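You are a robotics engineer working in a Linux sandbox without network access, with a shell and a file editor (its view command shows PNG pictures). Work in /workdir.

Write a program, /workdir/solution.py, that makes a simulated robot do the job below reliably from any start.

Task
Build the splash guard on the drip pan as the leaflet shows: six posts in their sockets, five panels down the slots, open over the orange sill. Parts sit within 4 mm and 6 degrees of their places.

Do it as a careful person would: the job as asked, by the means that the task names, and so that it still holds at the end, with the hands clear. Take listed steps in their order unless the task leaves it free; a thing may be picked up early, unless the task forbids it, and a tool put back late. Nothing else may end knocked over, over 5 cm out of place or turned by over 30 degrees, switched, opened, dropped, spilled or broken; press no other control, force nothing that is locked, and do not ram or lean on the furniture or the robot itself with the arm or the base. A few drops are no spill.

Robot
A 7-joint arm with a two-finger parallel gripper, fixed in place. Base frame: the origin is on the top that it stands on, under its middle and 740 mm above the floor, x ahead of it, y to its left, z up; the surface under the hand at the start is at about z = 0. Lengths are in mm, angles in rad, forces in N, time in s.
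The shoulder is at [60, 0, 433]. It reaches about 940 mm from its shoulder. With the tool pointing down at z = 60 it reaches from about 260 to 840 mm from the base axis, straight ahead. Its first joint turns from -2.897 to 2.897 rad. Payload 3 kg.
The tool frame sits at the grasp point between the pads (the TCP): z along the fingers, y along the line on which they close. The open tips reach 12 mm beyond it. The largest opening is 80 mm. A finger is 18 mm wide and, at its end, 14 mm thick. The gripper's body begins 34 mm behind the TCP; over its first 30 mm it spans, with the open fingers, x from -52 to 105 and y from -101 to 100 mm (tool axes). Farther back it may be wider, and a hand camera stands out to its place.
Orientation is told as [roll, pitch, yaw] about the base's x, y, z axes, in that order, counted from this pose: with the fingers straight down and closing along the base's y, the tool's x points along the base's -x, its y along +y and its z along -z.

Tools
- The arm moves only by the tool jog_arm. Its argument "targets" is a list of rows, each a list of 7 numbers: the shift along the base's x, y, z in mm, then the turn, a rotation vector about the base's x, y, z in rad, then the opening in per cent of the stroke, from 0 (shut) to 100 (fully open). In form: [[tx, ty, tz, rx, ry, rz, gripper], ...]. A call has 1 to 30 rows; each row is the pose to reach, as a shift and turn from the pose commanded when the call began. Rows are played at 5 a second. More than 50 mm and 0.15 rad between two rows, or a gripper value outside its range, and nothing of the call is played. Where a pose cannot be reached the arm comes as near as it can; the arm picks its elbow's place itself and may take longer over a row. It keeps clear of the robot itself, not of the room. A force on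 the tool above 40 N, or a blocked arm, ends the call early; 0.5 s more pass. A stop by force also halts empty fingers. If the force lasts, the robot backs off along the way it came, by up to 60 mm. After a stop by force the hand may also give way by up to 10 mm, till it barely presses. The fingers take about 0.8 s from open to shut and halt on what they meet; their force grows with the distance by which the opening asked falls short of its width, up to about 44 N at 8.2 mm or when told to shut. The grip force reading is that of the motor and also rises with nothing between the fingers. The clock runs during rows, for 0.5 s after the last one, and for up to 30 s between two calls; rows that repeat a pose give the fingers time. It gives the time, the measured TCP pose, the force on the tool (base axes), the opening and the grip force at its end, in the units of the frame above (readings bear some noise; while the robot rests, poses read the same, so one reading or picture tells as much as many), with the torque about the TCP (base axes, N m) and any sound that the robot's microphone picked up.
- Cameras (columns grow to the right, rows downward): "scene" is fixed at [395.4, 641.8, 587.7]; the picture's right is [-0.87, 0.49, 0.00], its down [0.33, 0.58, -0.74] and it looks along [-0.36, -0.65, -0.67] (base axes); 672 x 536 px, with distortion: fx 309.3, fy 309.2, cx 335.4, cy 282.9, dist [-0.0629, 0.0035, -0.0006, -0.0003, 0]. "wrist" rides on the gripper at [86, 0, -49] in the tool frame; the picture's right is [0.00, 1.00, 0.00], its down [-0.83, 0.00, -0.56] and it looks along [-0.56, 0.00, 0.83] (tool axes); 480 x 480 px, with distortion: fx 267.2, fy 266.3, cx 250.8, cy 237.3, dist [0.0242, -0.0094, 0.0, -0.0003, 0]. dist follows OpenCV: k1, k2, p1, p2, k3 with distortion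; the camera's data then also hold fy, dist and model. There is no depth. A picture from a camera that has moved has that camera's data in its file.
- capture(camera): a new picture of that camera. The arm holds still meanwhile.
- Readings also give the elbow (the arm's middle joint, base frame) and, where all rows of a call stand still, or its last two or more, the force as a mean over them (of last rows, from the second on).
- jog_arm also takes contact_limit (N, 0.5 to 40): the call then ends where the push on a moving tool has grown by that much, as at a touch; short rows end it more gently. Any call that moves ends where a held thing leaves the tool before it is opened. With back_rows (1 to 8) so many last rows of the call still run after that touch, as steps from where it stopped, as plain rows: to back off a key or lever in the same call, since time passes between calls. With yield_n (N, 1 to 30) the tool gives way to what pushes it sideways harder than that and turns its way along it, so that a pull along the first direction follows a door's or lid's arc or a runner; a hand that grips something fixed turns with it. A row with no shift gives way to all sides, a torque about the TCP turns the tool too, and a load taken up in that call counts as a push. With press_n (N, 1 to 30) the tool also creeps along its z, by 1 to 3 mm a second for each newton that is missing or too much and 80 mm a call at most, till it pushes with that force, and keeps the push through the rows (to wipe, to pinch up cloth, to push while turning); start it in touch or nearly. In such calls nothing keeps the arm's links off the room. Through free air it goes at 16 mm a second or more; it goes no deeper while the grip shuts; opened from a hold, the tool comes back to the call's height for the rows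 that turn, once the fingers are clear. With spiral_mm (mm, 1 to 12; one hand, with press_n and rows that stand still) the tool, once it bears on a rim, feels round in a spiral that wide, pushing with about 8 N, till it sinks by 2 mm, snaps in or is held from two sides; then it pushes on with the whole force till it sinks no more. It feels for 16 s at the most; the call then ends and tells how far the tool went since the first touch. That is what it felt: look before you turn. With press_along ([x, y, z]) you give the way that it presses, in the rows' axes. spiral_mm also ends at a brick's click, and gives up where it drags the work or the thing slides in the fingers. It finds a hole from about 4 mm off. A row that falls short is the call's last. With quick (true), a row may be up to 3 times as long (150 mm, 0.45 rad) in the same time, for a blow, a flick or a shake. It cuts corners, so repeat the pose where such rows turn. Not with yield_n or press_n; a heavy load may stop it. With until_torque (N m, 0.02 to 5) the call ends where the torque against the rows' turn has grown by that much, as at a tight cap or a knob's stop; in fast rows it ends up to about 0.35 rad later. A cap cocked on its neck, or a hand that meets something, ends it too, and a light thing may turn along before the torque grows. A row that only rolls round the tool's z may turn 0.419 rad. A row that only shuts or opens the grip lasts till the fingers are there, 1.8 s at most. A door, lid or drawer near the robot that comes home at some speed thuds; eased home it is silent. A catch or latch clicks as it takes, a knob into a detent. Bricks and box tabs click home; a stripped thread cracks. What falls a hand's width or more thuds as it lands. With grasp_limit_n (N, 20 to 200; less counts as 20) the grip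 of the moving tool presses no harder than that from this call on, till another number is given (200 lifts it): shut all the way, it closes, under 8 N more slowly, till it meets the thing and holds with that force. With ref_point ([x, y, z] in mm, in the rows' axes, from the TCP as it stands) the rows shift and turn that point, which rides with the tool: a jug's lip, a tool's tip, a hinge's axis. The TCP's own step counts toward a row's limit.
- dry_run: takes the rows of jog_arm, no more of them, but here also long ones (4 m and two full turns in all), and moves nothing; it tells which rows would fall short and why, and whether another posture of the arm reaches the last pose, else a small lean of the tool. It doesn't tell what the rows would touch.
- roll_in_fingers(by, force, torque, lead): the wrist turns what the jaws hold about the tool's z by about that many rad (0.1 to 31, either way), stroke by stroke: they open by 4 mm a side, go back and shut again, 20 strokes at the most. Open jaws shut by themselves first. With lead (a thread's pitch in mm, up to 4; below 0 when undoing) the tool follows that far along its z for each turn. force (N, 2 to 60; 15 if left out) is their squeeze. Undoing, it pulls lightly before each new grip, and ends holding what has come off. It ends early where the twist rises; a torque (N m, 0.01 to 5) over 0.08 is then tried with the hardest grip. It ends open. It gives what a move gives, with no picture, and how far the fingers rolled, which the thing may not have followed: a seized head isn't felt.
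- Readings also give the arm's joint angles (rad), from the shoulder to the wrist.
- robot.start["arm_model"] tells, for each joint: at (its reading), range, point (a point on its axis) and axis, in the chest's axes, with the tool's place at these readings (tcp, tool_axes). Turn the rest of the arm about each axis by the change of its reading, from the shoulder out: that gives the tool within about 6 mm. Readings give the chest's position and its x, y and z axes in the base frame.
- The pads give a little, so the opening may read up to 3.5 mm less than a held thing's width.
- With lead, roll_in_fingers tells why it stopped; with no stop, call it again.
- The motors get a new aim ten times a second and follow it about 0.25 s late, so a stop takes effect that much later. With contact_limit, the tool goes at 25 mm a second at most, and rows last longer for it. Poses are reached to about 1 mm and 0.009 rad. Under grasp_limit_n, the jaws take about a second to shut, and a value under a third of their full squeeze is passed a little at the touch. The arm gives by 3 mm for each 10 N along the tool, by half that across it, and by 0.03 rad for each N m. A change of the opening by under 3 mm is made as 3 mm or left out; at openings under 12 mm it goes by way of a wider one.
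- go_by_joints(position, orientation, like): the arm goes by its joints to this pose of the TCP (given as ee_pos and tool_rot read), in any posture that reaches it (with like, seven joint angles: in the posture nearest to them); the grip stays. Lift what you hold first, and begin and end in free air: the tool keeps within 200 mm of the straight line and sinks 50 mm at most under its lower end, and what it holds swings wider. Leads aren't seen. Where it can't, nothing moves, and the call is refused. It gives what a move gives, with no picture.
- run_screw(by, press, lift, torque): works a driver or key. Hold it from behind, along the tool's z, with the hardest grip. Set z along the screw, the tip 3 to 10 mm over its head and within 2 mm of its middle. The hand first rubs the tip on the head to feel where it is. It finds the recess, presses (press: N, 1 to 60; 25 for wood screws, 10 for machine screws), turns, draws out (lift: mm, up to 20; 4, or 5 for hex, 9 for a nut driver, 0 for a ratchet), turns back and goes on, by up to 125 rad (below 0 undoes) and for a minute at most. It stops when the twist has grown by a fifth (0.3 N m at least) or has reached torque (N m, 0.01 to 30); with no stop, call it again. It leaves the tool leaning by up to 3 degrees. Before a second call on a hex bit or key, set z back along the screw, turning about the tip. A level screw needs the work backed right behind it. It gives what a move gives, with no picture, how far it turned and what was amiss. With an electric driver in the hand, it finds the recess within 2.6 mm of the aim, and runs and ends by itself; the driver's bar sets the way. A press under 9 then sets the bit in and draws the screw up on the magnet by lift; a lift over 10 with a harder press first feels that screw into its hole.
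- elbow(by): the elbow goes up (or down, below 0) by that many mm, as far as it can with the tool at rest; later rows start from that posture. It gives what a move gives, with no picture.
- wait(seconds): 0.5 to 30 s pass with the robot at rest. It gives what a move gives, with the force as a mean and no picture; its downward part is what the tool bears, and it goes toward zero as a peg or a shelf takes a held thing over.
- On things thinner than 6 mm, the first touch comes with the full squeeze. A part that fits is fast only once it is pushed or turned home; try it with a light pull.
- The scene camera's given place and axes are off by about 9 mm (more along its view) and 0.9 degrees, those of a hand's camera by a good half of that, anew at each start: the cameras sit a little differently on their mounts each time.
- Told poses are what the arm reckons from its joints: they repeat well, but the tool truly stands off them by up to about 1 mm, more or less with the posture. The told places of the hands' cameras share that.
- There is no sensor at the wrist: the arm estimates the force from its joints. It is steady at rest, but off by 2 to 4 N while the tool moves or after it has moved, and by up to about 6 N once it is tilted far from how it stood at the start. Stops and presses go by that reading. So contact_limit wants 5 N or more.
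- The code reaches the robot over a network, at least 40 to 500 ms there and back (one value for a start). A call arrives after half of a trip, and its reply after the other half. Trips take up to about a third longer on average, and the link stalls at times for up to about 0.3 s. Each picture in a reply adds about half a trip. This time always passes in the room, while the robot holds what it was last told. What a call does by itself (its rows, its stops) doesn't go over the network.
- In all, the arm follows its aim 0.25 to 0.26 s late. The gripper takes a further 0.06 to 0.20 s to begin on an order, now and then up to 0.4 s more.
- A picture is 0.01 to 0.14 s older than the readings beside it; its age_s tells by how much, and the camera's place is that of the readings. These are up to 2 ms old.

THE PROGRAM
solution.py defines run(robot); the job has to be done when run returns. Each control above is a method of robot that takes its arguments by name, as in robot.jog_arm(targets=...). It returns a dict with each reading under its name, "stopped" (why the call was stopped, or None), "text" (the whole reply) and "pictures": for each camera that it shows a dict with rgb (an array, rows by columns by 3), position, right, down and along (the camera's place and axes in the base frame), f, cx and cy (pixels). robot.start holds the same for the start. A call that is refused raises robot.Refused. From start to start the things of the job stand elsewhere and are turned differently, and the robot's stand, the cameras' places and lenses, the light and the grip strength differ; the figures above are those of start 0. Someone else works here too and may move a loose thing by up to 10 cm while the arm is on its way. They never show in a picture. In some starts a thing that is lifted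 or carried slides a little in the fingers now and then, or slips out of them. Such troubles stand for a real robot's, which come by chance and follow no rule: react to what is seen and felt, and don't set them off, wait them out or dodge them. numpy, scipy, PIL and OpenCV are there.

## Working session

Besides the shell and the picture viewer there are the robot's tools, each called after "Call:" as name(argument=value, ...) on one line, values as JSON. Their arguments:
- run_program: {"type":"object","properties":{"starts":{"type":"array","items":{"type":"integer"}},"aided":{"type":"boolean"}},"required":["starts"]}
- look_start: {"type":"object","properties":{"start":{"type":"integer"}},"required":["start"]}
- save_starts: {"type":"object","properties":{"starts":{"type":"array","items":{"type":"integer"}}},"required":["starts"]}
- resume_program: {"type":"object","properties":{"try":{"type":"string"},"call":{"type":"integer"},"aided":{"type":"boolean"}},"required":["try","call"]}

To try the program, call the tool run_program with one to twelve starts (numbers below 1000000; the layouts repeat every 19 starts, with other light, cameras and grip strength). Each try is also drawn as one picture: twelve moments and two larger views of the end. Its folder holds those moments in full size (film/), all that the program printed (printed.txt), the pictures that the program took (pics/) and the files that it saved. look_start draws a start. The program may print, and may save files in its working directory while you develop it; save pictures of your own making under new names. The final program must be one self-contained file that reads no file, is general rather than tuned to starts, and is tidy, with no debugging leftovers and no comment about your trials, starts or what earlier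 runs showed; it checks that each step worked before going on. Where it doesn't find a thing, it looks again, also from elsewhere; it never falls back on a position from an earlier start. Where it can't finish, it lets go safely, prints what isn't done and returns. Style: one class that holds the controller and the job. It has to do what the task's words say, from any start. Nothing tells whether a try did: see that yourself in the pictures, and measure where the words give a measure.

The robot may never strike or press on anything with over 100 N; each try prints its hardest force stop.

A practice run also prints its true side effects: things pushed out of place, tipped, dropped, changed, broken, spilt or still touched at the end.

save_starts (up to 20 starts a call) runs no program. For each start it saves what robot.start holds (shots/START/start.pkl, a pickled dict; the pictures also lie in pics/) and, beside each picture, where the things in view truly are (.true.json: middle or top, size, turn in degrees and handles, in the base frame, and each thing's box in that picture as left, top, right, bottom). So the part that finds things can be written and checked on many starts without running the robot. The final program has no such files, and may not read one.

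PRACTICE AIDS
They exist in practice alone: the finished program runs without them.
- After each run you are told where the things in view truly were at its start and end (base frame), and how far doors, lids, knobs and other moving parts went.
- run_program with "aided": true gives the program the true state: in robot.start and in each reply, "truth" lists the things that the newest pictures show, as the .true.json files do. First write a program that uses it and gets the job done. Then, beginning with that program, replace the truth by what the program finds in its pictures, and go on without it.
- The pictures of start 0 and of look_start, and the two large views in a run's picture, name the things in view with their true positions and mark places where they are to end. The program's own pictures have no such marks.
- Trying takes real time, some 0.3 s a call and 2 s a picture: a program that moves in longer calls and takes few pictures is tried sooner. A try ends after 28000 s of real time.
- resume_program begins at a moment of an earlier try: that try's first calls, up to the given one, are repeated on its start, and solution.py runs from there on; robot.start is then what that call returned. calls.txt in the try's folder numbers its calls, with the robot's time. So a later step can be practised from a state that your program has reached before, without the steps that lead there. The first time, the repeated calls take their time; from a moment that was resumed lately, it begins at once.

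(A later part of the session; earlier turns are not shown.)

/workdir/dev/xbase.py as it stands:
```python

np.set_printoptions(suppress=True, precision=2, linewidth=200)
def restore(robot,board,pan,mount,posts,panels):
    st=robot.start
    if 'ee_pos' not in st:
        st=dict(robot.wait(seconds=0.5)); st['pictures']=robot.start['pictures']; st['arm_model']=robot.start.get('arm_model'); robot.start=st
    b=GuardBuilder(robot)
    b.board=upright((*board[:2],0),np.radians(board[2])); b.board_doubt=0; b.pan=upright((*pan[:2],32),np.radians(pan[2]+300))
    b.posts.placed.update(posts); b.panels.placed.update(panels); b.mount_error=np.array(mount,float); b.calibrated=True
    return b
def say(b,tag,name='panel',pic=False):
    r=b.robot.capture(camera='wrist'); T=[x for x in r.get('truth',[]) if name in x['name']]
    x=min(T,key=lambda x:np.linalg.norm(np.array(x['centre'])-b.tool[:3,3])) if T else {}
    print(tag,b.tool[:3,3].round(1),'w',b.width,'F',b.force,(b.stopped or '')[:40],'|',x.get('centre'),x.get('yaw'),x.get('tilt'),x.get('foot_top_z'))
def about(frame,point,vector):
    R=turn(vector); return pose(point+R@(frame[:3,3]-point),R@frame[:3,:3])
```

```bash
cd /workdir && cat src/*.py > solution.py && python3 dev/wrap.py; wc -l solution.py; python3 -c "import ast;ast.parse(open('solution.py').read())"; cat dev/check.py; cat dev/mk.py
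```

```text
1975 solution.py
"""stdin: per line 'start panx pany panyaw | x y z yaw ... (6 posts, 5 panels)'"""
import sys,numpy as np
for l in sys.stdin:
    if not l.strip(): continue
    a,b=l.split('|'); s,px,py,yw=map(float,a.split()); P=np.array(b.replace(';',' ').split(),float).reshape(-1,4)
    ang=yw+300+60*np.arange(6); S=px+1j*py+135*np.exp(1j*np.radians(ang)); M=(S[:-1]+S[1:])/2
    out=[]
    for parts,seats,yaws,sym,z in ((P[:6],S,ang,120,66),(P[6:],M,ang[:-1]+120,180,72)):
        D=np.abs((parts[:,0]+1j*parts[:,1])[:,None]-seats); k=D.argmin(1)
        out.append(f"{len(set(k))} seats, {np.hypot(D.min(1),parts[:,2]-z).max():.1f} mm, {np.abs((parts[:,3]-yaws[k]+sym/2)%sym-sym/2).max():.0f} deg")
    print(int(s),'posts:',out[0],'| panels:',out[1])
"""python3 dev/mk.py [RUN START CALL] [drops=[('panel',n_placed,height,dx,dy),..]] [stop=N installs] [extra=file] -> dev solution.py"""
import sys,re
exec(open('/workdir/dev/ld.py').read())
a=[x for x in sys.argv[1:] if '=' not in x]; o=dict(x.split('=',1) for x in sys.argv[1:] if '=' in x)
src=''.join(open(f).read() for f in sorted(glob.glob('/workdir/src/*.py')))
t=f"\n\nDROPS={o.get('drops','[]')}\nSTOP={o.get('stop',99)}\n"
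if a:
    run,st,call=map(int,a); L=load(run,st); T={}
    for _,_,r in L[:call+1]:
        for x in r.get('truth') or []: T[x['name']]=x
    B,P=T['splash guard kit board'],T['hexagonal drip pan']; pl={'post':[],'panel':[]}
    for l in open(rundir(run,st)+'/printed.txt'):
        m=re.match(r'install@(\d+) == (\w+) (\d)',l)
        if m and int(m[1])<=call: pl[m[2]].append(int(m[3]))
    t+=f"RESUME=({(*B['centre'][:2],B['yaw'])},{(*P['centre'][:2],P['yaw'])},{mount_of(run,st).tolist()},{pl['post']},{pl['panel']})\n"
else: t+=f"RESUME={o.get('resume')}\n"
print(t.strip())
open('/workdir/solution.py','w').write(src+t+open('/workdir/dev/xbase.py').read()+open('/workdir/dev/inject.py').read()+(open(o['extra']).read() if 'extra' in o else '')+open('/workdir/dev/footer.py').read())
import ast; ast.parse(open('/workdir/solution.py').read())
```

```bash
cd /workdir && cat src/10_head.py src/30_motion.py
```

```text
"""Builds the splash guard: six posts into the pan's sockets, then five panels down their slots."""
import math
from itertools import islice, product
from types import SimpleNamespace as Record

import cv2
import numpy as np
from scipy import ndimage
from scipy.optimize import least_squares, linprog
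from scipy.spatial.transform import Rotation

# The kit (mm).
BOARD_Z = 8.0
RIM_Z = 32.0
PAN_FLOOR_Z, PAN_INSIDE, PAN_OUTSIDE = 14.0, 100.0, 134.0
SOCKET_CIRCLE = 135.0
DISC_RADIUS = 13.3
POST_RADIUS = 12.0
POST_BODY = 85.0
POST_FOOT = 17.0
NOTCH_HALF = 3.8
CORE_RADIUS = 2.1
PANEL_LENGTH, PANEL_THICK, PANEL_HEIGHT, PANEL_CHAMFER = 125.0, 3.0, 80.0, 3.05
HOLDER_TOP_Z = 111.0
RACK_TOP_Z = 88.0

# The workplace, in the frame of the kit's board: x from the holder to the rack, y to the wall.
HOLDER_AT = np.array([-305.0, -5.0, 0.0])
HOLDER_GRID = np.array([(x, y) for x in (-65.0, 0.0, 65.0) for y in (-45.0, 45.0)])
PAN_AT = np.array([0.0, -70.0, RIM_Z])
RACK_AT = np.array([300.0, -4.0, 0.0])
FIXTURES = np.array([[(-2000, 12, 648), (2000, 2000, 2000)],       # the shelf
                     [(-2000, 160, 616), (2000, 2000, 2000)],      # its brackets
                     [(-2000, 368, -200), (2000, 2000, 2000)]])    # the wall
BENCH = np.array([[(-2000, -2000, -200), (2000, 2000, 28)]])
LEAFLET_STEPS = np.array([[(-225, foot, 0), (225, 330, top)] for foot, top in ((171, 90), (217, 177), (264, 265))])
GROUND = np.array([[(-440, -160, 0), (440, 160, BOARD_Z)],         # the board
                   [(-400, -80, 0), (-210, 70, 26)],               # the holder
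                   [(247, -120, 0), (263, 112, 28)],               # the rails of the rack
                   [(337, -120, 0), (353, 112, 28)]], float)
SPARE_SPOTS = [(-305, -120), (-250, -120), (-250, 112), (-175, 40)]
GUARD_BOX = np.array([(-150, -150, -RIM_Z), (150, 150, POST_BODY)])
LEAFLET = np.array([(x, 171 + 140 * t, 265 * t) for x in np.linspace(-225, 225, 31) for t in np.linspace(0, 1, 21)])

# The hand's body in the tool frame, as boxes (lower and upper corner) and as points on their edges.
HAND_BOXES = np.array([[(-32, -102, -110), (32, 102, -34)],
                       [(-52, -35, -110), (105, 35, -34)],
                       [(-48, -48, -290), (48, 48, -110)]], float)
HAND_POINTS = np.array([low + (high - low) * np.roll((share, a, b), axis) for low, high in HAND_BOXES
                        for axis in range(3) for a in (0, 1) for b in (0, 1) for share in np.linspace(0, 1, 13)])
CAMERA_AT = np.array([86.0, 0.0, -49.0])
STROKE = 80.0
FINGER_TIP = 10.3
FINGER_END = 12.0
GIVE = 0.3                              # how far the arm yields to a newton
MAST_AT = np.array([-234.0, 165.0])     # the camera mast on the robot's stand, in the base frame

OVERSHOOT = 2.5     # a part is aimed this far below its seat
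SEATED = 2.5        # and counts as home if it stands no prouder than this
PATIENCE = 12       # steps in a row that may pass without a further part in place
SHOVE = 19.0        # how far a leaning panel is pushed along, to free a corner of the one behind it
PINCH_ROLL = 0.122  # the hand's roll while one finger pushes a lying panel and the other rides over it

UP = np.array([0.0, 0.0, 1.0])
DOWNWARD = np.diag([-1.0, 1.0, -1.0])
ALL_ROUND = np.arange(12) * np.pi / 6


# ---------------------------------------------------------------- poses

def turn(vector):
    return Rotation.from_rotvec(vector).as_matrix()


def turn_vector(matrix):
    return Rotation.from_matrix(matrix).as_rotvec()


def turn_between(a, b):
    """Rotation vectors that turn the directions a onto the directions b."""
    normal = np.cross(a, b)
    sine = np.linalg.norm(normal, axis=-1, keepdims=True)
    return normal / (sine + 1e-9) * np.arctan2(sine, (a * b).sum(-1, keepdims=True))


def pose(position=(0, 0, 0), rotation=None):
    frame = np.eye(4)
    frame[:3, 3] = position
    if rotation is not None:
        frame[:3, :3] = rotation
    return frame


def upright(position, yaw):
    return pose(position, turn(UP * yaw))


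def yaw_of(frame):
    return math.atan2(frame[1, 0], frame[0, 0])


def heading(angle):
    angle = np.asarray(angle, float)
    return np.stack([np.cos(angle), np.sin(angle), np.zeros_like(angle)], -1)


def apply(frame, points):
    return np.asarray(points, float) @ frame[:3, :3].T + frame[:3, 3]


def inverse(frame):
    return pose(-frame[:3, :3].T @ frame[:3, 3], frame[:3, :3].T)


def shifted(frame, shift):
    return pose(frame[:3, 3] + shift, frame[:3, :3])


def nudged(frame, change):
    """The frame after a shift and a turn in its own axes."""
    return frame @ pose(change[:3], turn(change[3:6]))


def between(a, b, share):
    """The frame that share of the way from a to b."""
    spin = turn_vector(b[:3, :3] @ a[:3, :3].T)
    return pose(a[:3, 3] + share * (b[:3, 3] - a[:3, 3]), turn(share * spin) @ a[:3, :3])


def gap(a, b):
    """Distance and angle between two frames."""
    return np.linalg.norm(a[:3, 3] - b[:3, 3]), np.linalg.norm(turn_vector(a[:3, :3] @ b[:3, :3].T))


def hand_pose(position, yaw, tilt=0.0):
    """The tool with its camera looking towards yaw; a positive tilt raises the camera."""
    return pose(position, turn(UP * yaw) @ turn([0, tilt, 0]) @ DOWNWARD)


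def finger_box(opening):
    return np.array([(-9, -opening / 2 - 14, -34), (9, opening / 2 + 14, FINGER_END)])


def finger_ends(opening, margin=0.0):
    return np.array([(x, side * (opening / 2 + y), FINGER_END) for side in (-1, 1)
                     for x in (-9 - margin, 0, 9 + margin) for y in (-margin, 7, 14 + margin)])


def box_distance(points, boxes):
    """Distance from each point to the nearest of the boxes; negative inside."""
    outside = np.maximum(boxes[:, 0] - points[..., None, :], points[..., None, :] - boxes[:, 1])
    return (np.linalg.norm(np.maximum(outside, 0), axis=-1) + np.minimum(outside.max(-1), 0)).min(-1)


# ---------------------------------------------------------------- kinematics

def arm_chain(start):
    model = start["arm_model"]
    chest = pose(start["chest position"], np.array(start["chest axes"], float).T)
    axes = np.array(model["axis"]) @ chest[:3, :3].T
    low, high = np.array(model["range"]).T
    tool = pose(model["tcp"], Rotation.from_matrix(np.array(model["tool_axes"]).T).as_matrix())
    return Record(at=np.array(model["at"]), low=low, high=high, points=apply(chest, model["point"]),
                  axes=axes / np.linalg.norm(axes, axis=1, keepdims=True), tool=chest @ tool)


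def forward(chain, joints):
    """Tool frames, joint places and joint axes for rows of joint angles."""
    count = len(joints)
    rotation, shift = np.tile(np.eye(3), (count, 1, 1)), np.zeros((count, 3))
    places, axes = np.empty((count, 7, 3)), np.empty((count, 7, 3))
    for j in range(7):
        places[:, j] = rotation @ chain.points[j] + shift
        axes[:, j] = rotation @ chain.axes[j]
        rotation = rotation @ turn(np.outer(joints[:, j] - chain.at[j], chain.axes[j]))
        shift = places[:, j] - rotation @ chain.points[j]
    tools = np.tile(np.eye(4), (count, 1, 1))
    tools[:, :3, :3] = rotation @ chain.tool[:3, :3]
    tools[:, :3, 3] = rotation @ chain.tool[:3, 3] + shift
    return tools, places, axes


def solve_joints(chain, targets, joints, rounds):
    """Joint angles that reach the targets by least joint motion, and what they miss them by (mm)."""
    lever = 300.0
    for _ in range(rounds):
        tools, places, axes = forward(chain, joints)
        error = np.c_[(targets[..., :3, 3] - tools[:, :3, 3]) / lever,
                      turn_vector(targets[..., :3, :3] @ tools[:, :3, :3].transpose(0, 2, 1))]
        jacobian = np.concatenate([np.cross(axes, tools[:, None, :3, 3] - places) / lever, axes], 2)
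        normal = jacobian.transpose(0, 2, 1) @ jacobian + 1e-3 * np.eye(6)
        step = (jacobian @ np.linalg.solve(normal, error[..., None]))[..., 0]
        step *= np.minimum(1, 0.4 / (np.abs(step).max(1, keepdims=True) + 1e-9))
        joints = np.clip(joints + step, chain.low, chain.high)
    return joints, np.linalg.norm(error, axis=1) * lever


def seed_joints(chain, target):
    """A spread of postures from which to search for the target: elbow up or aside, wrist inside or outside."""
    offset = target[:3, 3] - chain.points[0]
    bearing = math.atan2(offset[1], offset[0])
    seeds = np.array([(bearing + swing, lean, -swing, bend, twist, nod, 0.0) for swing in np.linspace(-1.5, 1.5, 9)
                      for lean, bend, twist, nod in ((0.4, 2.2, 0.0, 0.9), (0.8, 2.2, 0.9 * swing, 0.9),
                                                     (0.2, 2.7, 2.4, -0.2), (0.2, 2.7, -2.4, -0.2))])
    wanted = target[:3, 0] @ forward(chain, seeds)[0][:, :3, :3]
    middle = (chain.low[6] + chain.high[6]) / 2
    seeds[:, 6] = (np.arctan2(wanted[:, 1], wanted[:, 0]) - middle + np.pi) % (2 * np.pi) + middle - np.pi
    scatter = np.random.default_rng(0).normal(0, (0.5, 0.4, 0.5, 0.3, 1.2, 0.4, 0.8), (3, *seeds.shape))
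    return np.clip(np.vstack([seeds, *(seeds + scatter)]), chain.low, chain.high)


def arm_spheres(places, axes):
    """Centres and radii of spheres that cover the elbow, the forearm and the wrist."""
    elbow, wrist, flange = places[:, 3], places[:, 4], places[:, 6]
    along, aside = axes[:, 4], axes[:, 5]
    top = wrist + along * ((elbow - wrist) * along).sum(1, keepdims=True)
    centres = [elbow + 60 * axes[:, 3], elbow - 60 * axes[:, 3], places[:, 2], top, top + 60 * along,
               top + 130 * along, top + 200 * along + 30 * aside, top + 290 * along + 75 * aside,
               wrist + 80 * aside, wrist, flange - 130 * axes[:, 6]]
    return np.stack(centres, 1), np.array([62, 62, 65, 62, 64, 64, 74, 60, 62, 66, 60.0])


# ---------------------------------------------------------------- the controller and the job

class Setback(Exception):
    """A step did not work; the job may look again and retry it."""


class OutOfReach(Setback):
    """The arm has no way to where a step needs it."""


class GuardBuilder:
    """Drives the arm and builds the guard."""

    CLEAR_Z = 128.0     # nothing on the board stands higher

    def __init__(self, robot):
        self.robot = robot
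        self.setbacks = (Setback, robot.Refused, ValueError, cv2.error)     # the last two: a fit that breaks down
        self.chain = arm_chain(robot.start)
        self.note(robot.start)
        self.aim = self.tool
        self.opening = min(self.width, STROKE)
        self.mount = inverse(self.tool) @ camera_frame(robot.start["pictures"]["wrist"])
        self.mount_error = np.zeros(6)
        self.board = self.board_doubt = None
        self.pan = None
        self.calibrated = False
        self.posts, self.panels = post_kind(), panel_kind()
        self.pinched = pinched_kind(self.panels)
        self.held = None
        self.lost_at = None
        self.misses = []
        self.random = np.random.default_rng(0)

    # ------------------------------------------------------------ moving

    def note(self, reply):
        self.tool = pose(reply["ee_pos"], Rotation.from_euler("xyz", reply["tool_rot"]).as_matrix() @ DOWNWARD)
        self.joints = np.array(reply["joint angles"], float)
        self.force = np.array(reply["wrist_force"], float)
        self.width = reply["gripper_width"]
        self.stopped = reply["stopped"]

    def rows_to(self, targets, step):
        """Poses that lead from the present aim through the targets in straight lines."""
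        poses, start = [], self.aim
        for target in targets:
            distance, angle = gap(start, target)
            count = max(1, math.ceil(max(distance / step, angle / 0.12)))
            poses += [between(start, target, share) for share in np.arange(1, count + 1) / count]
            start = target
        return poses

    def as_rows(self, poses):
        return [np.r_[frame[:3, 3] - self.aim[:3, 3], turn_vector(frame[:3, :3] @ self.aim[:3, :3].T),
                      100 * self.opening / STROKE].tolist() for frame in poses]

    def shelf_room(self, joints):
        centres, radii = arm_spheres(*forward(self.chain, joints)[1:])
        return (box_distance(apply(inverse(self.board), centres), FIXTURES) - radii).min(1)

    def mind_elbow(self, poses):
        """Swings the elbow aside first if the way through these poses would bring it too near to the shelf."""
        swivels = np.linspace(-0.5, 0.5, 11)
        postures = [self.joints + np.outer(swivels, (1, 0, -1, 0, 0, 0, 0))]
        for frame in [self.tool] + poses[::-2][::-1]:
            postures.append(solve_joints(self.chain, frame[None], postures[-1], 3)[0])
        rooms = np.array([self.shelf_room(joints) for joints in postures[1:]])
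        heights = forward(self.chain, postures[1])[1][:, 3, 2]
        now, best = len(swivels) // 2, (np.minimum(rooms.min(0), 22) - 10 * np.abs(swivels)).argmax()
        if rooms[:, now].min() > 8:
            return
        if rooms[:, best].min() < min(rooms[0, now] - 1, 0):
            raise Setback("the elbow would touch the shelf")
        if best != now and abs(np.sign(np.diff(heights)).sum()) == len(swivels) - 1:
            self.note(self.robot.elbow(by=float(heights[best] - heights[now])))
        elif best != now:
            self.swing(self.aim, postures[1][best])

    def jog(self, *targets, step=35.0, **options):
        """Straight moves; tells whether they ran to their end."""
        poses = self.rows_to(targets, step)
        for first in range(0, len(poses), 30):
            batch = poses[first:first + 30]
            if self.board is not None:
                self.mind_elbow(batch)
            self.note(self.robot.jog_arm(targets=self.as_rows(batch), **options))
            distance, angle = gap(self.tool, batch[-1])
            if self.stopped or distance > (6 if options else 3) + GIVE * np.linalg.norm(self.force) or angle > 0.04:
                self.aim = self.tool
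                return False
            self.aim = batch[-1]
        return True

    def glide(self, *targets, **options):
        """Straight moves through free air. If they end beside their aim, the rest is made up once."""
        settle = [targets[-1]] * 2
        if not self.jog(*targets, *settle, **options) and (self.stopped or not self.jog(*settle, **options)):
            raise Setback(self.stopped or "the hand falls short of its aim")

    def bear_down(self, *targets, **options):
        """Moves while pressing on what lies below; the arm's aim ends as much deeper as it gives."""
        self.jog(self.aim, self.aim, *targets, step=4, press_n=9, press_along=[0, 0, -1], **options)
        self.aim = shifted(self.tool, -2.5 * UP)

    def can_jog(self, *targets):
        return not self.robot.dry_run(targets=self.as_rows(targets)).get("would fall short")

    def set_opening(self, opening):
        self.opening = opening
        self.note(self.robot.jog_arm(targets=self.as_rows([self.aim] * 2)))

    def open_wide(self):
        """Opens the fingers to their very end, in two steps: one long stroke may leave them just short of it."""
< truncated lines 337-389 >
...nts[:, 4]) / 2
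            here += (np.maximum(22 - own_room, 0) / 10) ** 2
            if k:
                here += (np.abs(joints - previous).max(1) / 0.35) ** 2
            bad = (miss > 1.5) | (room < 15) | (margin < 0.03) | (own_room < 0)
            cost = np.maximum(cost, np.where(bad, np.inf, here))
        cost = cost + 0.35 * np.abs(joints - self.joints).max(1) + 0.1 * np.abs(joints - self.joints).sum(1)
        return cost.reshape(seeds.shape[:2]), joints.reshape(seeds.shape)

    def swing_faults(self, starts, ends):
        """For moves by the joints: by how many mm each comes too near to something, and the room at its end.

        Where room is short at either end of a move, it has to grow steadily from there till it suffices.
        """
        shares = np.linspace(0, 1, 15)[:, None, None]
        tools, places, axes = forward(self.chain, (starts + shares * (ends - starts)).reshape(-1, 7))
        hull = np.vstack([[(x, y, z) for x in (-32, 32) for y in (-102, 102) for z in (-34, -110)],
                          [(105, 0, -34), (0, 54, 12), (0, -54, 12)]]
                         + ([apply(self.held.frame, self.held.kind.corners)] if self.held else []))
        points = np.einsum("nij,kj->nki", tools[:, :3, :3], hull) + tools[:, None, :3, 3]
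        rooms = [*self.arm_clearances(places, axes).T - 15, self.own_clearance(tools, places, axes),
                 points[..., 2].min(1) - self.CLEAR_Z]
        if self.board is not None:
            local = apply(inverse(self.board), points)
            beside = np.maximum(np.abs(local[..., 0]) - LEAFLET[-1, 0], local[..., 2] - LEAFLET[-1, 2])
            ahead = 0.88 * (np.interp(local[..., 2], LEAFLET[[0, -1], 2], LEAFLET[[0, -1], 1]) - local[..., 1])
            rooms += [np.maximum(beside, ahead).min(1) - 15, box_distance(local, FIXTURES).min(1) - 25]
        rooms = np.stack(rooms).reshape(len(rooms), len(shares), -1)
        places = tools[:, :3, 3].reshape(len(shares), -1, 3)
        sag = np.minimum(places[0, :, 2], places[-1, :, 2]) - places[..., 2].min(0) - 35
        stray = np.linalg.norm(places - places[0] - shares * (places[-1] - places[0]), axis=2).max(0) - 160
        gained = np.minimum(np.maximum.accumulate(rooms, 1), np.maximum.accumulate(rooms[:, ::-1], 1)[:, ::-1])
        faults = np.maximum.reduce([(np.minimum(gained, 0) - rooms).max((0, 1)) - 2, sag, stray, np.zeros_like(sag)])
        return faults, rooms[:, -1].min(0)

    def halfway_postures(self, start, end, count):
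        """Postures scattered between two others, most with the hand on a raised arc round the column."""
        shares, wildness = self.random.uniform(0.25, 0.75, (count, 1)), np.linspace(0.05, 1, count)[:, None]
        seeds = start + shares * (end - start)
        seeds += wildness * self.random.normal(0, (0.6, 0.4, 0.6, 0.4, 0.6, 0.4, 0.3), (count, 7))
        first, last = forward(self.chain, np.array([start, end]))[0]
        column = self.chain.points[0] * (1, 1, 0)
        polar = [(math.atan2(y, x), math.hypot(x, y), z) for x, y, z in (first[:3, 3] - column, last[:3, 3] - column)]
        scatter = wildness * self.random.uniform((-0.3, -130, -20), (0.3, 130, 160), (count, 3))
        bearing, radius, height = ((1 - shares) * polar[0] + shares * polar[1] + scatter).T
        targets = forward(self.chain, seeds)[0]
        pointing = (1 - shares) * first[:3, 2] + shares * last[:3, 2]
        targets[:, :3, :3] = turn(turn_between(targets[:, :3, 2], pointing)) @ targets[:, :3, :3]
        targets[:, :3, 3] = column + radius[:, None] * heading(bearing) + height[:, None] * UP
        postures = solve_joints(self.chain, targets, seeds, 6)[0]
        postures[::4] = seeds[::4]
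        return np.clip(postures, self.chain.low + (0.15, 0.4, 0.15, 0.5, 0.15, 0.1, 0.1),
                       self.chain.high - (0.15, 0.4, 0.15, 0.1, 0.15, 1.3, 0.1))

    def route(self, start, end, depth=3):
        """Postures that lead clear of everything from one posture to another, or None."""
        if self.swing_faults(start[None], end[None])[0][0] == 0:
            return [end]
        if depth == 0:
            return None
        vias = self.halfway_postures(start, end, 300)
        lean = 1 + forward(self.chain, vias)[0][:, 2, 2]
        first, room = self.swing_faults(np.broadcast_to(start, vias.shape), vias)
        second, _ = self.swing_faults(vias, np.broadcast_to(end, vias.shape))
        length = np.linalg.norm(vias - start, axis=1) + np.linalg.norm(vias - end, axis=1) + 3 * lean
        risk = (first + second) / 10 + 3 * (first + second > 0) + np.maximum(40 - room, 0) / 40
        cost = np.where(room > 8, length + risk, np.inf)
        for k in np.argsort(cost)[:2]:
            outward = np.isfinite(cost[k]) and self.route(start, vias[k], depth - 1)
            onward = outward and self.route(vias[k], end, depth - 1)
            if onward:
                return outward + onward
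        return None

    def tool_at(self, joints):
        return forward(self.chain, joints[None])[0][0]

    def back_off(self):
        """Ends a move that was stopped: goes a little way back towards where it began."""
        reason, origin, self.aim = self.stopped, self.aim, self.tool
        self.jog(between(self.tool, origin, min(1, 60 / (gap(self.tool, origin)[0] + 1))))
        raise Setback(reason)

    def swing(self, target, joints, splits=3):
        """One move by the joints, made in halves if it is long or refused; tells whether it got to that posture."""
        if np.abs(joints - self.joints)[:6].max() < 1.3:
            angles = Rotation.from_matrix(target[:3, :3] @ DOWNWARD).as_euler("xyz")
            try:
                self.note(self.robot.go_by_joints(position=target[:3, 3].tolist(), orientation=angles.tolist(),
                                                  like=joints.tolist()))
            except self.robot.Refused:
                splits -= 1
            else:
                if self.stopped:
                    self.back_off()
                self.aim = target
                return np.abs(joints - self.joints).max() < 0.35
        halfway = (self.joints + joints) / 2
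        return splits > 0 and self.swing(self.tool_at(halfway), halfway, splits) and self.swing(target, joints, splits)

    def travel(self, target, joints):
        """Goes through free air to the target, in the posture given; tells whether it got there."""
        for _ in range(3):
            postures = self.route(self.joints, joints)
            if postures and all(self.swing(self.tool_at(via), via) for via in postures[:-1]):
                return self.swing(target, joints)
        return False

    def path_costs(self, paths, extra):
        """What each path costs in its best posture, with its extra cost."""
        return self.rate_paths(paths, extra)[0].min(1)

    def travel_to_best(self, paths, extra=0.0):
        """Goes to the free end of the cheapest path and tells which one that is."""
        costs, joints = self.rate_paths(paths, extra)
        for _ in range(10):
            k, seed = np.unravel_index(costs.argmin(), costs.shape)
            if not np.isfinite(costs[k, seed]):
                break
            if self.travel(paths[k][-1], joints[k, seed]) and (len(paths[k]) == 1 or self.can_jog(*paths[k][-2::-1])):
                return k
            costs[k] += np.where(np.abs(joints[k] - joints[k, seed]).max(1) < 0.6, np.inf, 2.0)
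        raise OutOfReach("no posture of the arm gets there")

    def seat(self, kind, number):
        return self.pan @ kind.seats[number]

    def empty_seats(self, kind):
        return [number for number in range(len(kind.seats)) if number not in kind.placed]

    def standing_parts(self, kind):
        return (kind.stock or []) + [self.seat(kind, number) for number in kind.placed]

    def obstacles(self, without=None):
        """Points on everything tall that the hand has to keep clear of, but for the part that stands at without."""
        parts = [apply(frame, kind.points) for kind in (self.posts, self.panels) for frame in self.standing_parts(kind)
                 if without is None or np.linalg.norm((frame - without)[:2, 3]) > 10]
        return np.vstack([apply(self.board, LEAFLET), apply(self.pan, SILL)] + parts)

    def ground_under(self, points):
        """The height of the bench, the board or the pan under each point."""
        local = apply(inverse(self.board), points)[..., None, :2]
        over = ((local > GROUND[:, 0, :2]) & (local < GROUND[:, 1, :2])).all(-1)
        apothem = (apply(inverse(self.pan), points) @ heading((np.arange(6) + 0.5) * np.pi / 3).T).max(-1)
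        pan = np.select([apothem < PAN_INSIDE, apothem < PAN_OUTSIDE], [PAN_FLOOR_Z, RIM_Z], 0.0)
        return np.maximum((over * GROUND[:, 1, 2]).max(-1), pan)

    def ground_room(self, frame, points):
        """How far these points of the frame keep above the ground."""
        points = apply(frame, points)
        return (points[:, 2] - self.ground_under(points)).min()

    def crowding(self, tools, without=None, opening=28.0):
        """A cost for how near the hand comes to things in each of these poses."""
        points, boxes = self.obstacles(without), np.vstack([HAND_BOXES, [finger_box(opening)]])
        room = np.array([min(box_distance(apply(inverse(tool), points), boxes).min(),
                             self.ground_room(tool, HAND_POINTS),
                             box_distance(apply(inverse(self.board) @ tool, HAND_POINTS), FIXTURES[-1:]).min() - 25)
                         for tool in tools])
        return np.where(room < 3, np.inf, (np.maximum(18 - room, 0) / 8) ** 2)

    def rise(self, kind, part, tool):
        """How far the hand has to lift the part to be above everything on the board."""
        return self.CLEAR_Z + 8 - np.vstack([apply(tool, HAND_POINTS), apply(part, kind.corners)])[:, 2].min()

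    def lift_path(self, kind, part, grasp):
        """Poses from a grip that draw the part out and lift it into free air, clear of the robot's column."""
        tool = part @ grasp
        free = shifted(tool, 30 * (part[:3, 2] if part[2, 2] > 0.6 else UP))
        offset = (tool[:3, 3] - self.chain.points[0]) * (1, 1, 0)
        away = offset * max(300 / np.linalg.norm(offset) - 1, 0)
        rise = self.rise(kind, part, tool) - (free[2, 3] - tool[2, 3])
        return [tool, free] + [shifted(free, share * (away + UP * rise)) for share in (0.4, 0.7, 1.0)]

    def seat_path(self, kind, seat, held):
        """Poses from the seat up: to just over its mouth, to where the camera sees it, into free air; and a cost.

        Where the hand has no room at the seat itself, the path begins as much higher as the part may drop.
        """
        tool = seat @ inverse(held)
        costs = self.crowding([shifted(tool, UP * drop) for drop in kind.drops], seat) + np.sqrt(kind.drops)
        outward = seat[:3, 1] * np.sign(seat[:3, 1] @ (seat[:3, 3] - self.chain.points[0]))
        aside = kind.step_aside * outward - kind.step_back * tool[:3, 2] * (1, 1, 0)
        return [shifted(tool, UP * kind.drops[costs.argmin()]), shifted(tool, UP * (kind.entry + 7)),
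                shifted(tool, aside + UP * kind.hover),
                shifted(tool, aside + UP * max(118, self.rise(kind, seat, tool)))], costs.min()

    # ------------------------------------------------------------ looking

    def look(self):
        view = make_view(self.robot.capture(camera="wrist")["pictures"]["wrist"], self.mount, self.mount_error)
        self.tool = view.tool
        return view

    def look_at_scene(self):
        return make_view(self.robot.capture(camera="scene")["pictures"]["scene"])

    def look_from(self, eye, yaws, tilt=0.0):
        """A picture with the hand camera at eye(yaw), for whichever of the yaws suits the arm best."""
        tools = [hand_pose((0, 0, 0), yaw, tilt) for yaw in yaws]
        tools = [shifted(tool, eye(yaw) - tool[:3, :3] @ CAMERA_AT) for tool, yaw in zip(tools, yaws)]
        self.travel_to_best([[tool] for tool in tools], 0.0 if self.board is None else self.crowding(tools))
        return self.look()

    def views_of(self, point, height, lead, yaws=ALL_ROUND):
        """Up to three pictures of the point from that much higher and that much short of it, from different sides."""
        for _ in range(3):
            try:
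                view = self.look_from(lambda yaw: point + height * UP - lead * heading(yaw), yaws)
            except OutOfReach:
                return
            yield view
            yaws = yaws[heading(yaws) @ view.tool[:3, 0] > -0.6]
            if not len(yaws):
                return

    def overviews(self):
        """Pairs of pictures in which to look for the kit: as the arm stands, then with the hand looking round."""
        yield [self.look(), self.look_at_scene()]
        centre = self.chain.points[0] * (1, 1, 0) + 320 * UP
        for bearing in (-0.4, 0.4, -1.1):
            yield [self.look_from(lambda yaw: centre + 230 * heading(yaw), [bearing]), self.look_at_scene()]

    def find_board(self):
        """Finds the board by the posts in its holder, first roughly and then from close by."""
        self.board, self.board_doubt = None, 40.0
        for views in self.overviews():
            holder, share = search_holder(views, (450, -50), 550)
            if share > 0.55:
                is_reversed = holder[:3, 3] @ holder[:3, 1] < 0
                self.board = holder @ upright((0, 0, 0), np.pi * is_reversed) @ pose(-HOLDER_AT)
                for _ in range(3):
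                    self.pan = self.board @ pose(PAN_AT)
                    if not self.board_doubt:
                        return
                    self.survey_holder()
                self.board = None
        raise Setback("the kit is not to be seen")

    def calibrate(self):
        """Finds how the hand camera sits on its mount, by rolling the wrist over the pan."""
        middle = self.pan[:3, 3] * (1, 1, 0)
        bearing = math.atan2(*(middle - self.chain.points[0])[1::-1])
        if self.width < STROKE - 1:
            self.set_opening(STROKE)
        self.travel_to_best([[hand_pose(middle + 250 * UP, bearing + turned)] for turned in (-0.8, -0.4, 0.0)])
        views = [self.look()]
        for roll in np.linspace(self.joints[6], max(self.joints[6] - 3.6, self.chain.low[6] + 0.1), 4)[1:]:
            joints = np.r_[self.joints[:6], roll]
            self.travel(self.tool_at(joints), joints)
            views.append(self.look())
        pans = [pan for pan in (search_pan(view, middle, 320, 8, least=3) for view in views) if pan is not None]
        fitted = fit_mount(views, pans[-1] if pans else self.pan)
        if fitted is None:
            raise Setback("the views of the pan do not agree")
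        self.mount_error, pan = fitted
        self.pan = upright(np.r_[pan[:2, 3], RIM_Z], yaw_of(pan))
        self.calibrated = True
```

```bash
cd /workdir && cat src/40_job.py src/42_handling.py
```

```text
    def sight_corners(self, view, half):
        """Where the view shows the pan's corners, each by its empty socket or by the top of its post."""
        corners = {}
        for number, socket in enumerate(SOCKETS):
            if number in self.posts.placed:
                frame = locate_post(view, self.seat(self.posts, number), half)
            else:
                frame = locate_disc(view, self.pan @ socket, half)
            if frame is not None:
                corners[number] = np.r_[frame[:2, 3], RIM_Z]
        return corners

    def track_pan(self, view, seat):
        """Brings the pan's frame up to date, trusting most the corners next to the seat; tells how far it has moved."""
        corners = self.sight_corners(view, 8)
        places = apply(self.pan, SOCKET_PLACES)
        distances = np.linalg.norm((places - seat[:3, 3])[:, :2], axis=1)
        bearers = set(np.flatnonzero(distances < SOCKET_CIRCLE * 0.6))
        if len(corners) < len(bearers) or not bearers & set(corners):
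            raise Setback("the pan is not where it was")
        seen = np.array([corners.get(number, place) for number, place in enumerate(places)])
        weights = [math.exp(-distance / 50) if number in corners else 1e-4 for number, distance in enumerate(distances)]
        self.pan = align(SOCKET_PLACES, seen, weights)
        return np.linalg.norm(apply(self.pan, SOCKET_PLACES) - places, axis=1).max()

    def find_pan(self):
        """Finds the pan anew, wherever it has been moved, and returns a picture of it."""
        for place in [self.pan[:3, 3]] + [apply(self.board, PAN_AT + (x, -40, 0)) for x in (0, -120, 120)]:
            for view in self.views_of(place, 340, 130):
                pan = search_pan(view, place, 300, 6, least=4)
                if pan is None and self.calibrated:     # a fallen part may hide the sill
                    pan = self.pan
                if pan is not None and (not self.calibrated or shows_pan(view, pan)):
                    self.pan = pan
                    return view
        raise Setback("the pan is not to be seen")

    def fit_board(self, posts):
        """Corrects the board's frame by the posts in its holder; beyond doubt if they span the whole grid of holes."""
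        seen, holes = np.array([post[:3, 3] * (1, 1, 0) for post in posts]), np.c_[HOLDER_GRID, np.zeros(6)]
        local = apply(inverse(self.board), seen)
        middle = (local.min(0) + local.max(0)) / 2
        distances = np.linalg.norm(local[:, None] - middle - holes, axis=2)
        if len(posts) > 2 and distances.min(1).max() < 20:
            self.board, self.board_doubt = align(HOLDER_AT + holes[distances.argmin(1)], seen), 0.0
        elif self.board_doubt:
            self.board = self.board @ pose(middle - HOLDER_AT)

    def survey(self, kind, views, spot):
        """The parts that stand ready, from as many of the views as it takes to find one for each empty seat."""
        parts, seats = [], [self.seat(kind, number) for number in range(len(kind.seats))]
        for view in views:
            for part in spot(view):
                if min(gap(part, other)[0] for other in parts + seats) > 25:
                    parts.append(part)
            if len(parts) >= len(self.empty_seats(kind)):
                break
        return parts

    def survey_holder(self):
        """The posts that stand in the holder, nearest first."""
        centre = apply(self.board, HOLDER_AT + UP * HOLDER_TOP_Z)
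        posts = self.survey(self.posts, self.views_of(centre, 220, 90), lambda view: standing_posts(view, centre))
        if posts:
            self.fit_board(posts)
        return sorted(posts, key=self.reach_to)

    def survey_rack(self):
        """The panels that stand in the rack, farthest first."""
        rack = self.board @ pose(RACK_AT + UP * RACK_TOP_Z)
        views = (view for lead, angles in ((110, (-90, 90)), (50, (-120, -60, 60, 120)))
                 for view in islice(self.views_of(rack[:3, 3], 230, lead, yaw_of(rack) + np.radians(angles)), 1))
        panels = self.survey(self.panels, views, lambda view: standing_panels(view, rack))
        return sorted(panels, key=self.reach_to, reverse=True)

    def reach_to(self, frame):
        return np.linalg.norm((frame[:3, 3] - self.chain.points[0])[:2])

    # ------------------------------------------------------------ handling a part

    def misses_at(self, frame):
        """How often a grip has failed at about this place."""
        return sum(np.linalg.norm(place - frame[:3, 3]) < 20 for place in self.misses)

    def grip(self, kind, part, tool=None):
        """Shuts the fingers on the part, which they meet as the tool would in that pose."""
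        self.set_opening(0)
        self.held = Record(kind=kind, frame=inverse(self.tool if tool is None else tool) @ part)
        self.held.home = self.tool @ self.held.frame
        self.check_grip()
        self.misses = [place for place in self.misses if np.linalg.norm(place - part[:3, 3]) > 55]

    def check_grip(self):
        if abs(self.width - self.held.kind.thickness) > 2:
            raise Setback(f"the {self.held.kind.name} is not in the fingers")

    def fetch(self, kind, part, seat, look_again=True):
        """Takes a part from the stock, with a grip that also suits the seat."""
        self.misses.append(part[:3, 3])
        paths, costs = zip(*(self.seat_path(kind, seat, inverse(grasp)) for grasp in kind.grasps))
        seating = self.path_costs(paths, costs).reshape(-1, len(kind.turns)).min(1).repeat(len(kind.turns))
        paths = [self.lift_path(kind, part, grasp) for grasp in kind.grasps]
        taking = kind.grasp_costs + self.crowding([path[0] for path in paths], part)
        choice = self.travel_to_best(paths, taking + seating)
        self.opening = kind.opening
        self.glide(paths[choice][2 if kind is self.posts else -1])
        seen = kind.locate(self.look(), part, 8) if look_again else part
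        if seen is None and self.misses_at(part) % 5 == 2:
            seen = part
        if seen is None or (kind is self.panels and gap(seen, part)[1] > 0.05):
            raise Setback(f"the {kind.name} does not stand as it seemed to")
        path = self.lift_path(kind, seen, kind.grasps[choice])
        self.glide(path[1])
        self.glide(path[0], step=5, contact_limit=12)
        self.grip(kind, seen, path[0])
        kind.stock = [other for other in kind.stock if other is not part]
        self.glide(path[1], path[-1])
        self.sight_held(self.look())

    def sight_held(self, view):
        """Finds how the part sits in the fingers now, and tells by what angle it has turned there."""
        self.check_grip()
        before = self.held.frame
        frame, mark = fit_held(view, self.held.kind, before)
        if mark > 0.33:
            self.held.frame = frame
        return gap(before, self.held.frame)[1]

    def lower(self, height, limit=8):
        """Lowers the tool to that height, or till something stops it; tells how far above the height it ends."""
        for _ in range(3):
            before = self.tool[2, 3]
            self.jog(shifted(self.aim, UP * (height - self.aim[2, 3])), step=4, contact_limit=limit)
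            if self.tool[2, 3] < height + 5 or self.tool[2, 3] > before - 1.5:
                break
        return self.tool[2, 3] - height

    def let_go(self):
        """Opens the fingers. A pinched panel fills their stroke: they are peeled off it, then shut to feel it gone."""
        held, self.held = self.held, None
        if held.kind is not self.pinched:
            return self.set_opening(held.kind.opening - 4)
        self.set_opening(STROKE)
        side = 1 if self.aim[2, 1] > 0 else -1
        pivot = pose((held.frame @ PANEL_LYING)[2, 3] * UP)
        peeled = [self.aim @ pivot @ pose(rotation=turn([side * angle, 0, 0])) @ inverse(pivot)
                  for angle in (0.05, 0.1, 0.2, 0.3)]
        peeled = [shifted(tool, UP * max(0, 1 - self.ground_room(tool, finger_ends(STROKE)))) for tool in peeled]
        clear = shifted(peeled[-1], self.aim[:3, :3] @ (0, 7 * side, -5))
        self.jog(*peeled, clear, shifted(clear, -32 * self.aim[:3, 2]), step=10)
        self.set_opening(0)
        if self.width > 2:
            self.held = held
            raise Setback("the panel stays between the fingers")

    def rest_at(self, frames):
        """Lowers the held part to the frame that suits the arm best; returns the shifts that lead up again."""
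        kind = self.held.kind
        paths = [self.lift_path(kind, frame, inverse(self.held.frame)) for frame in frames]
        path = paths[self.travel_to_best(paths, self.crowding([path[0] for path in paths]))]
        self.glide(path[1])
        if self.lower(path[0][2, 3] - 2 * OVERSHOOT, 6) > 12 and kind is not self.pinched:
            self.bear_down(spiral_mm=8)
        if self.tool[2, 3] > path[0][2, 3] + 7:
            raise Setback(f"the {kind.name} does not come to rest")
        self.lost_at = (self.tool @ self.held.frame)[:3, 3]
        return [(frame - path[0])[:3, 3] for frame in (path[1], path[-1])]

    def set_down(self, frames):
        shifts = self.rest_at(frames)
        self.let_go()
        self.glide(*(shifted(self.aim, shift) for shift in shifts))

    def put_back(self):
        """Returns the held part, if there is one, to where it was taken from; a pinched panel is laid on the rack."""
        if self.held:
            homes = [self.held.home @ turned for turned in self.held.kind.turns]
            self.set_down(self.rack_rests() if self.held.kind is self.pinched else homes)
            self.posts.stock = self.panels.stock = None

    def insert(self, kind, number, turned, dither):
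        """Sights the seat and lowers the held part into it. Tells how proud it stands, or None if it stays out."""
        for _ in range(3):
            self.glide(self.seat_path(kind, self.seat(kind, number) @ turned, self.held.frame)[0][2])
            view = self.look()
            swivel = self.sight_held(view)
            moved_by = 0.0 if kind is self.pinched else self.track_pan(view, self.seat(kind, number))
            if swivel < 0.04 and moved_by < 6:
                break
        seat = self.seat(kind, number) @ pose((*dither, 0)) @ turned
        (bottom, mouth, _, _), _ = self.seat_path(kind, seat, self.held.frame)
        self.glide(shifted(mouth, UP * 8), mouth)
        short = self.lower(bottom[2, 3] - OVERSHOOT) - OVERSHOOT
        self.check_grip()
        if short < 9:
            return self.tool[2, 3] - (seat @ inverse(self.held.frame))[2, 3]
        self.glide(shifted(mouth, UP * 8), step=15)
        return None

    def install(self, number):
        """Puts the held part into that seat and makes sure that it sits there."""
        kind = self.held.kind
        plans = [self.seat_path(kind, self.seat(kind, number) @ turned, self.held.frame) for turned in kind.turns]
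        turned = kind.turns[self.travel_to_best(*zip(*plans))]
        for dither in kind.dithers:
            proud = self.insert(kind, number, turned, dither)
            if proud is not None:
                break
        else:
            raise Setback(f"the {kind.name} does not enter its seat")
        (_, mouth, hover, top), _ = self.seat_path(kind, self.seat(kind, number) @ turned, self.held.frame)
        self.let_go()
        kind.placed.add(number)
        if proud > SEATED:
            self.glide(shifted(self.aim, UP * (top[2, 3] - self.aim[2, 3])))
            self.press_home(kind, number)
        else:
            self.glide(shifted(self.aim, UP * max(32, mouth[2, 3] - self.aim[2, 3])), hover)
        if not (self.shows_seated(kind, number, self.look()) or self.is_seated(kind, number)):
            raise Setback(f"the {kind.name} is not seen in its seat")

    def shows_seated(self, kind, number, view):
        seat = self.seat(kind, number)
        part = kind.locate(view, seat, 6)
        return part is not None and np.linalg.norm(apply(part - seat, kind.corners), axis=1).max() < 7

    def is_seated(self, kind, number):
        return any(self.shows_seated(kind, number, view) for view in self.views_of_seat(self.seat(kind, number)))

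    def views_of_seat(self, seat, height=190, lead=70):
        return self.views_of(seat[:3, 3], height, lead, yaw_of(seat) + np.array([2, -2, 1, -1, 3, -3]) * np.pi / 4)

    def press_home(self, kind, number):
        """Pushes a part that stands proud down with the shut fingers, and feels that it is home."""
        seat = self.seat(kind, number)
        self.set_opening(0)
        for offset in kind.press_at:
            tools = [seat @ hand_pose((offset, 0, FINGER_TIP + 9 * tilt), quarter * np.pi / 2, tilt)
                     for tilt in (0.0, 0.4) for quarter in range(4)]
            paths = [[shifted(tool, UP * height) for height in (0, 40, 85, 110)] for tool in tools]
            path = paths[self.travel_to_best(paths, np.repeat((0, 8), 4) + self.crowding([path[1] for path in paths]))]
            self.glide(path[2])
            proud = self.lower(path[0][2, 3] - OVERSHOOT, 14) - OVERSHOOT
            self.glide(path[-1])
            if proud < SEATED + 1:
                return
        kind.placed.remove(number)
        self.lost_at = seat[:3, 3]
        raise Setback(f"the {kind.name} does not go home")
```

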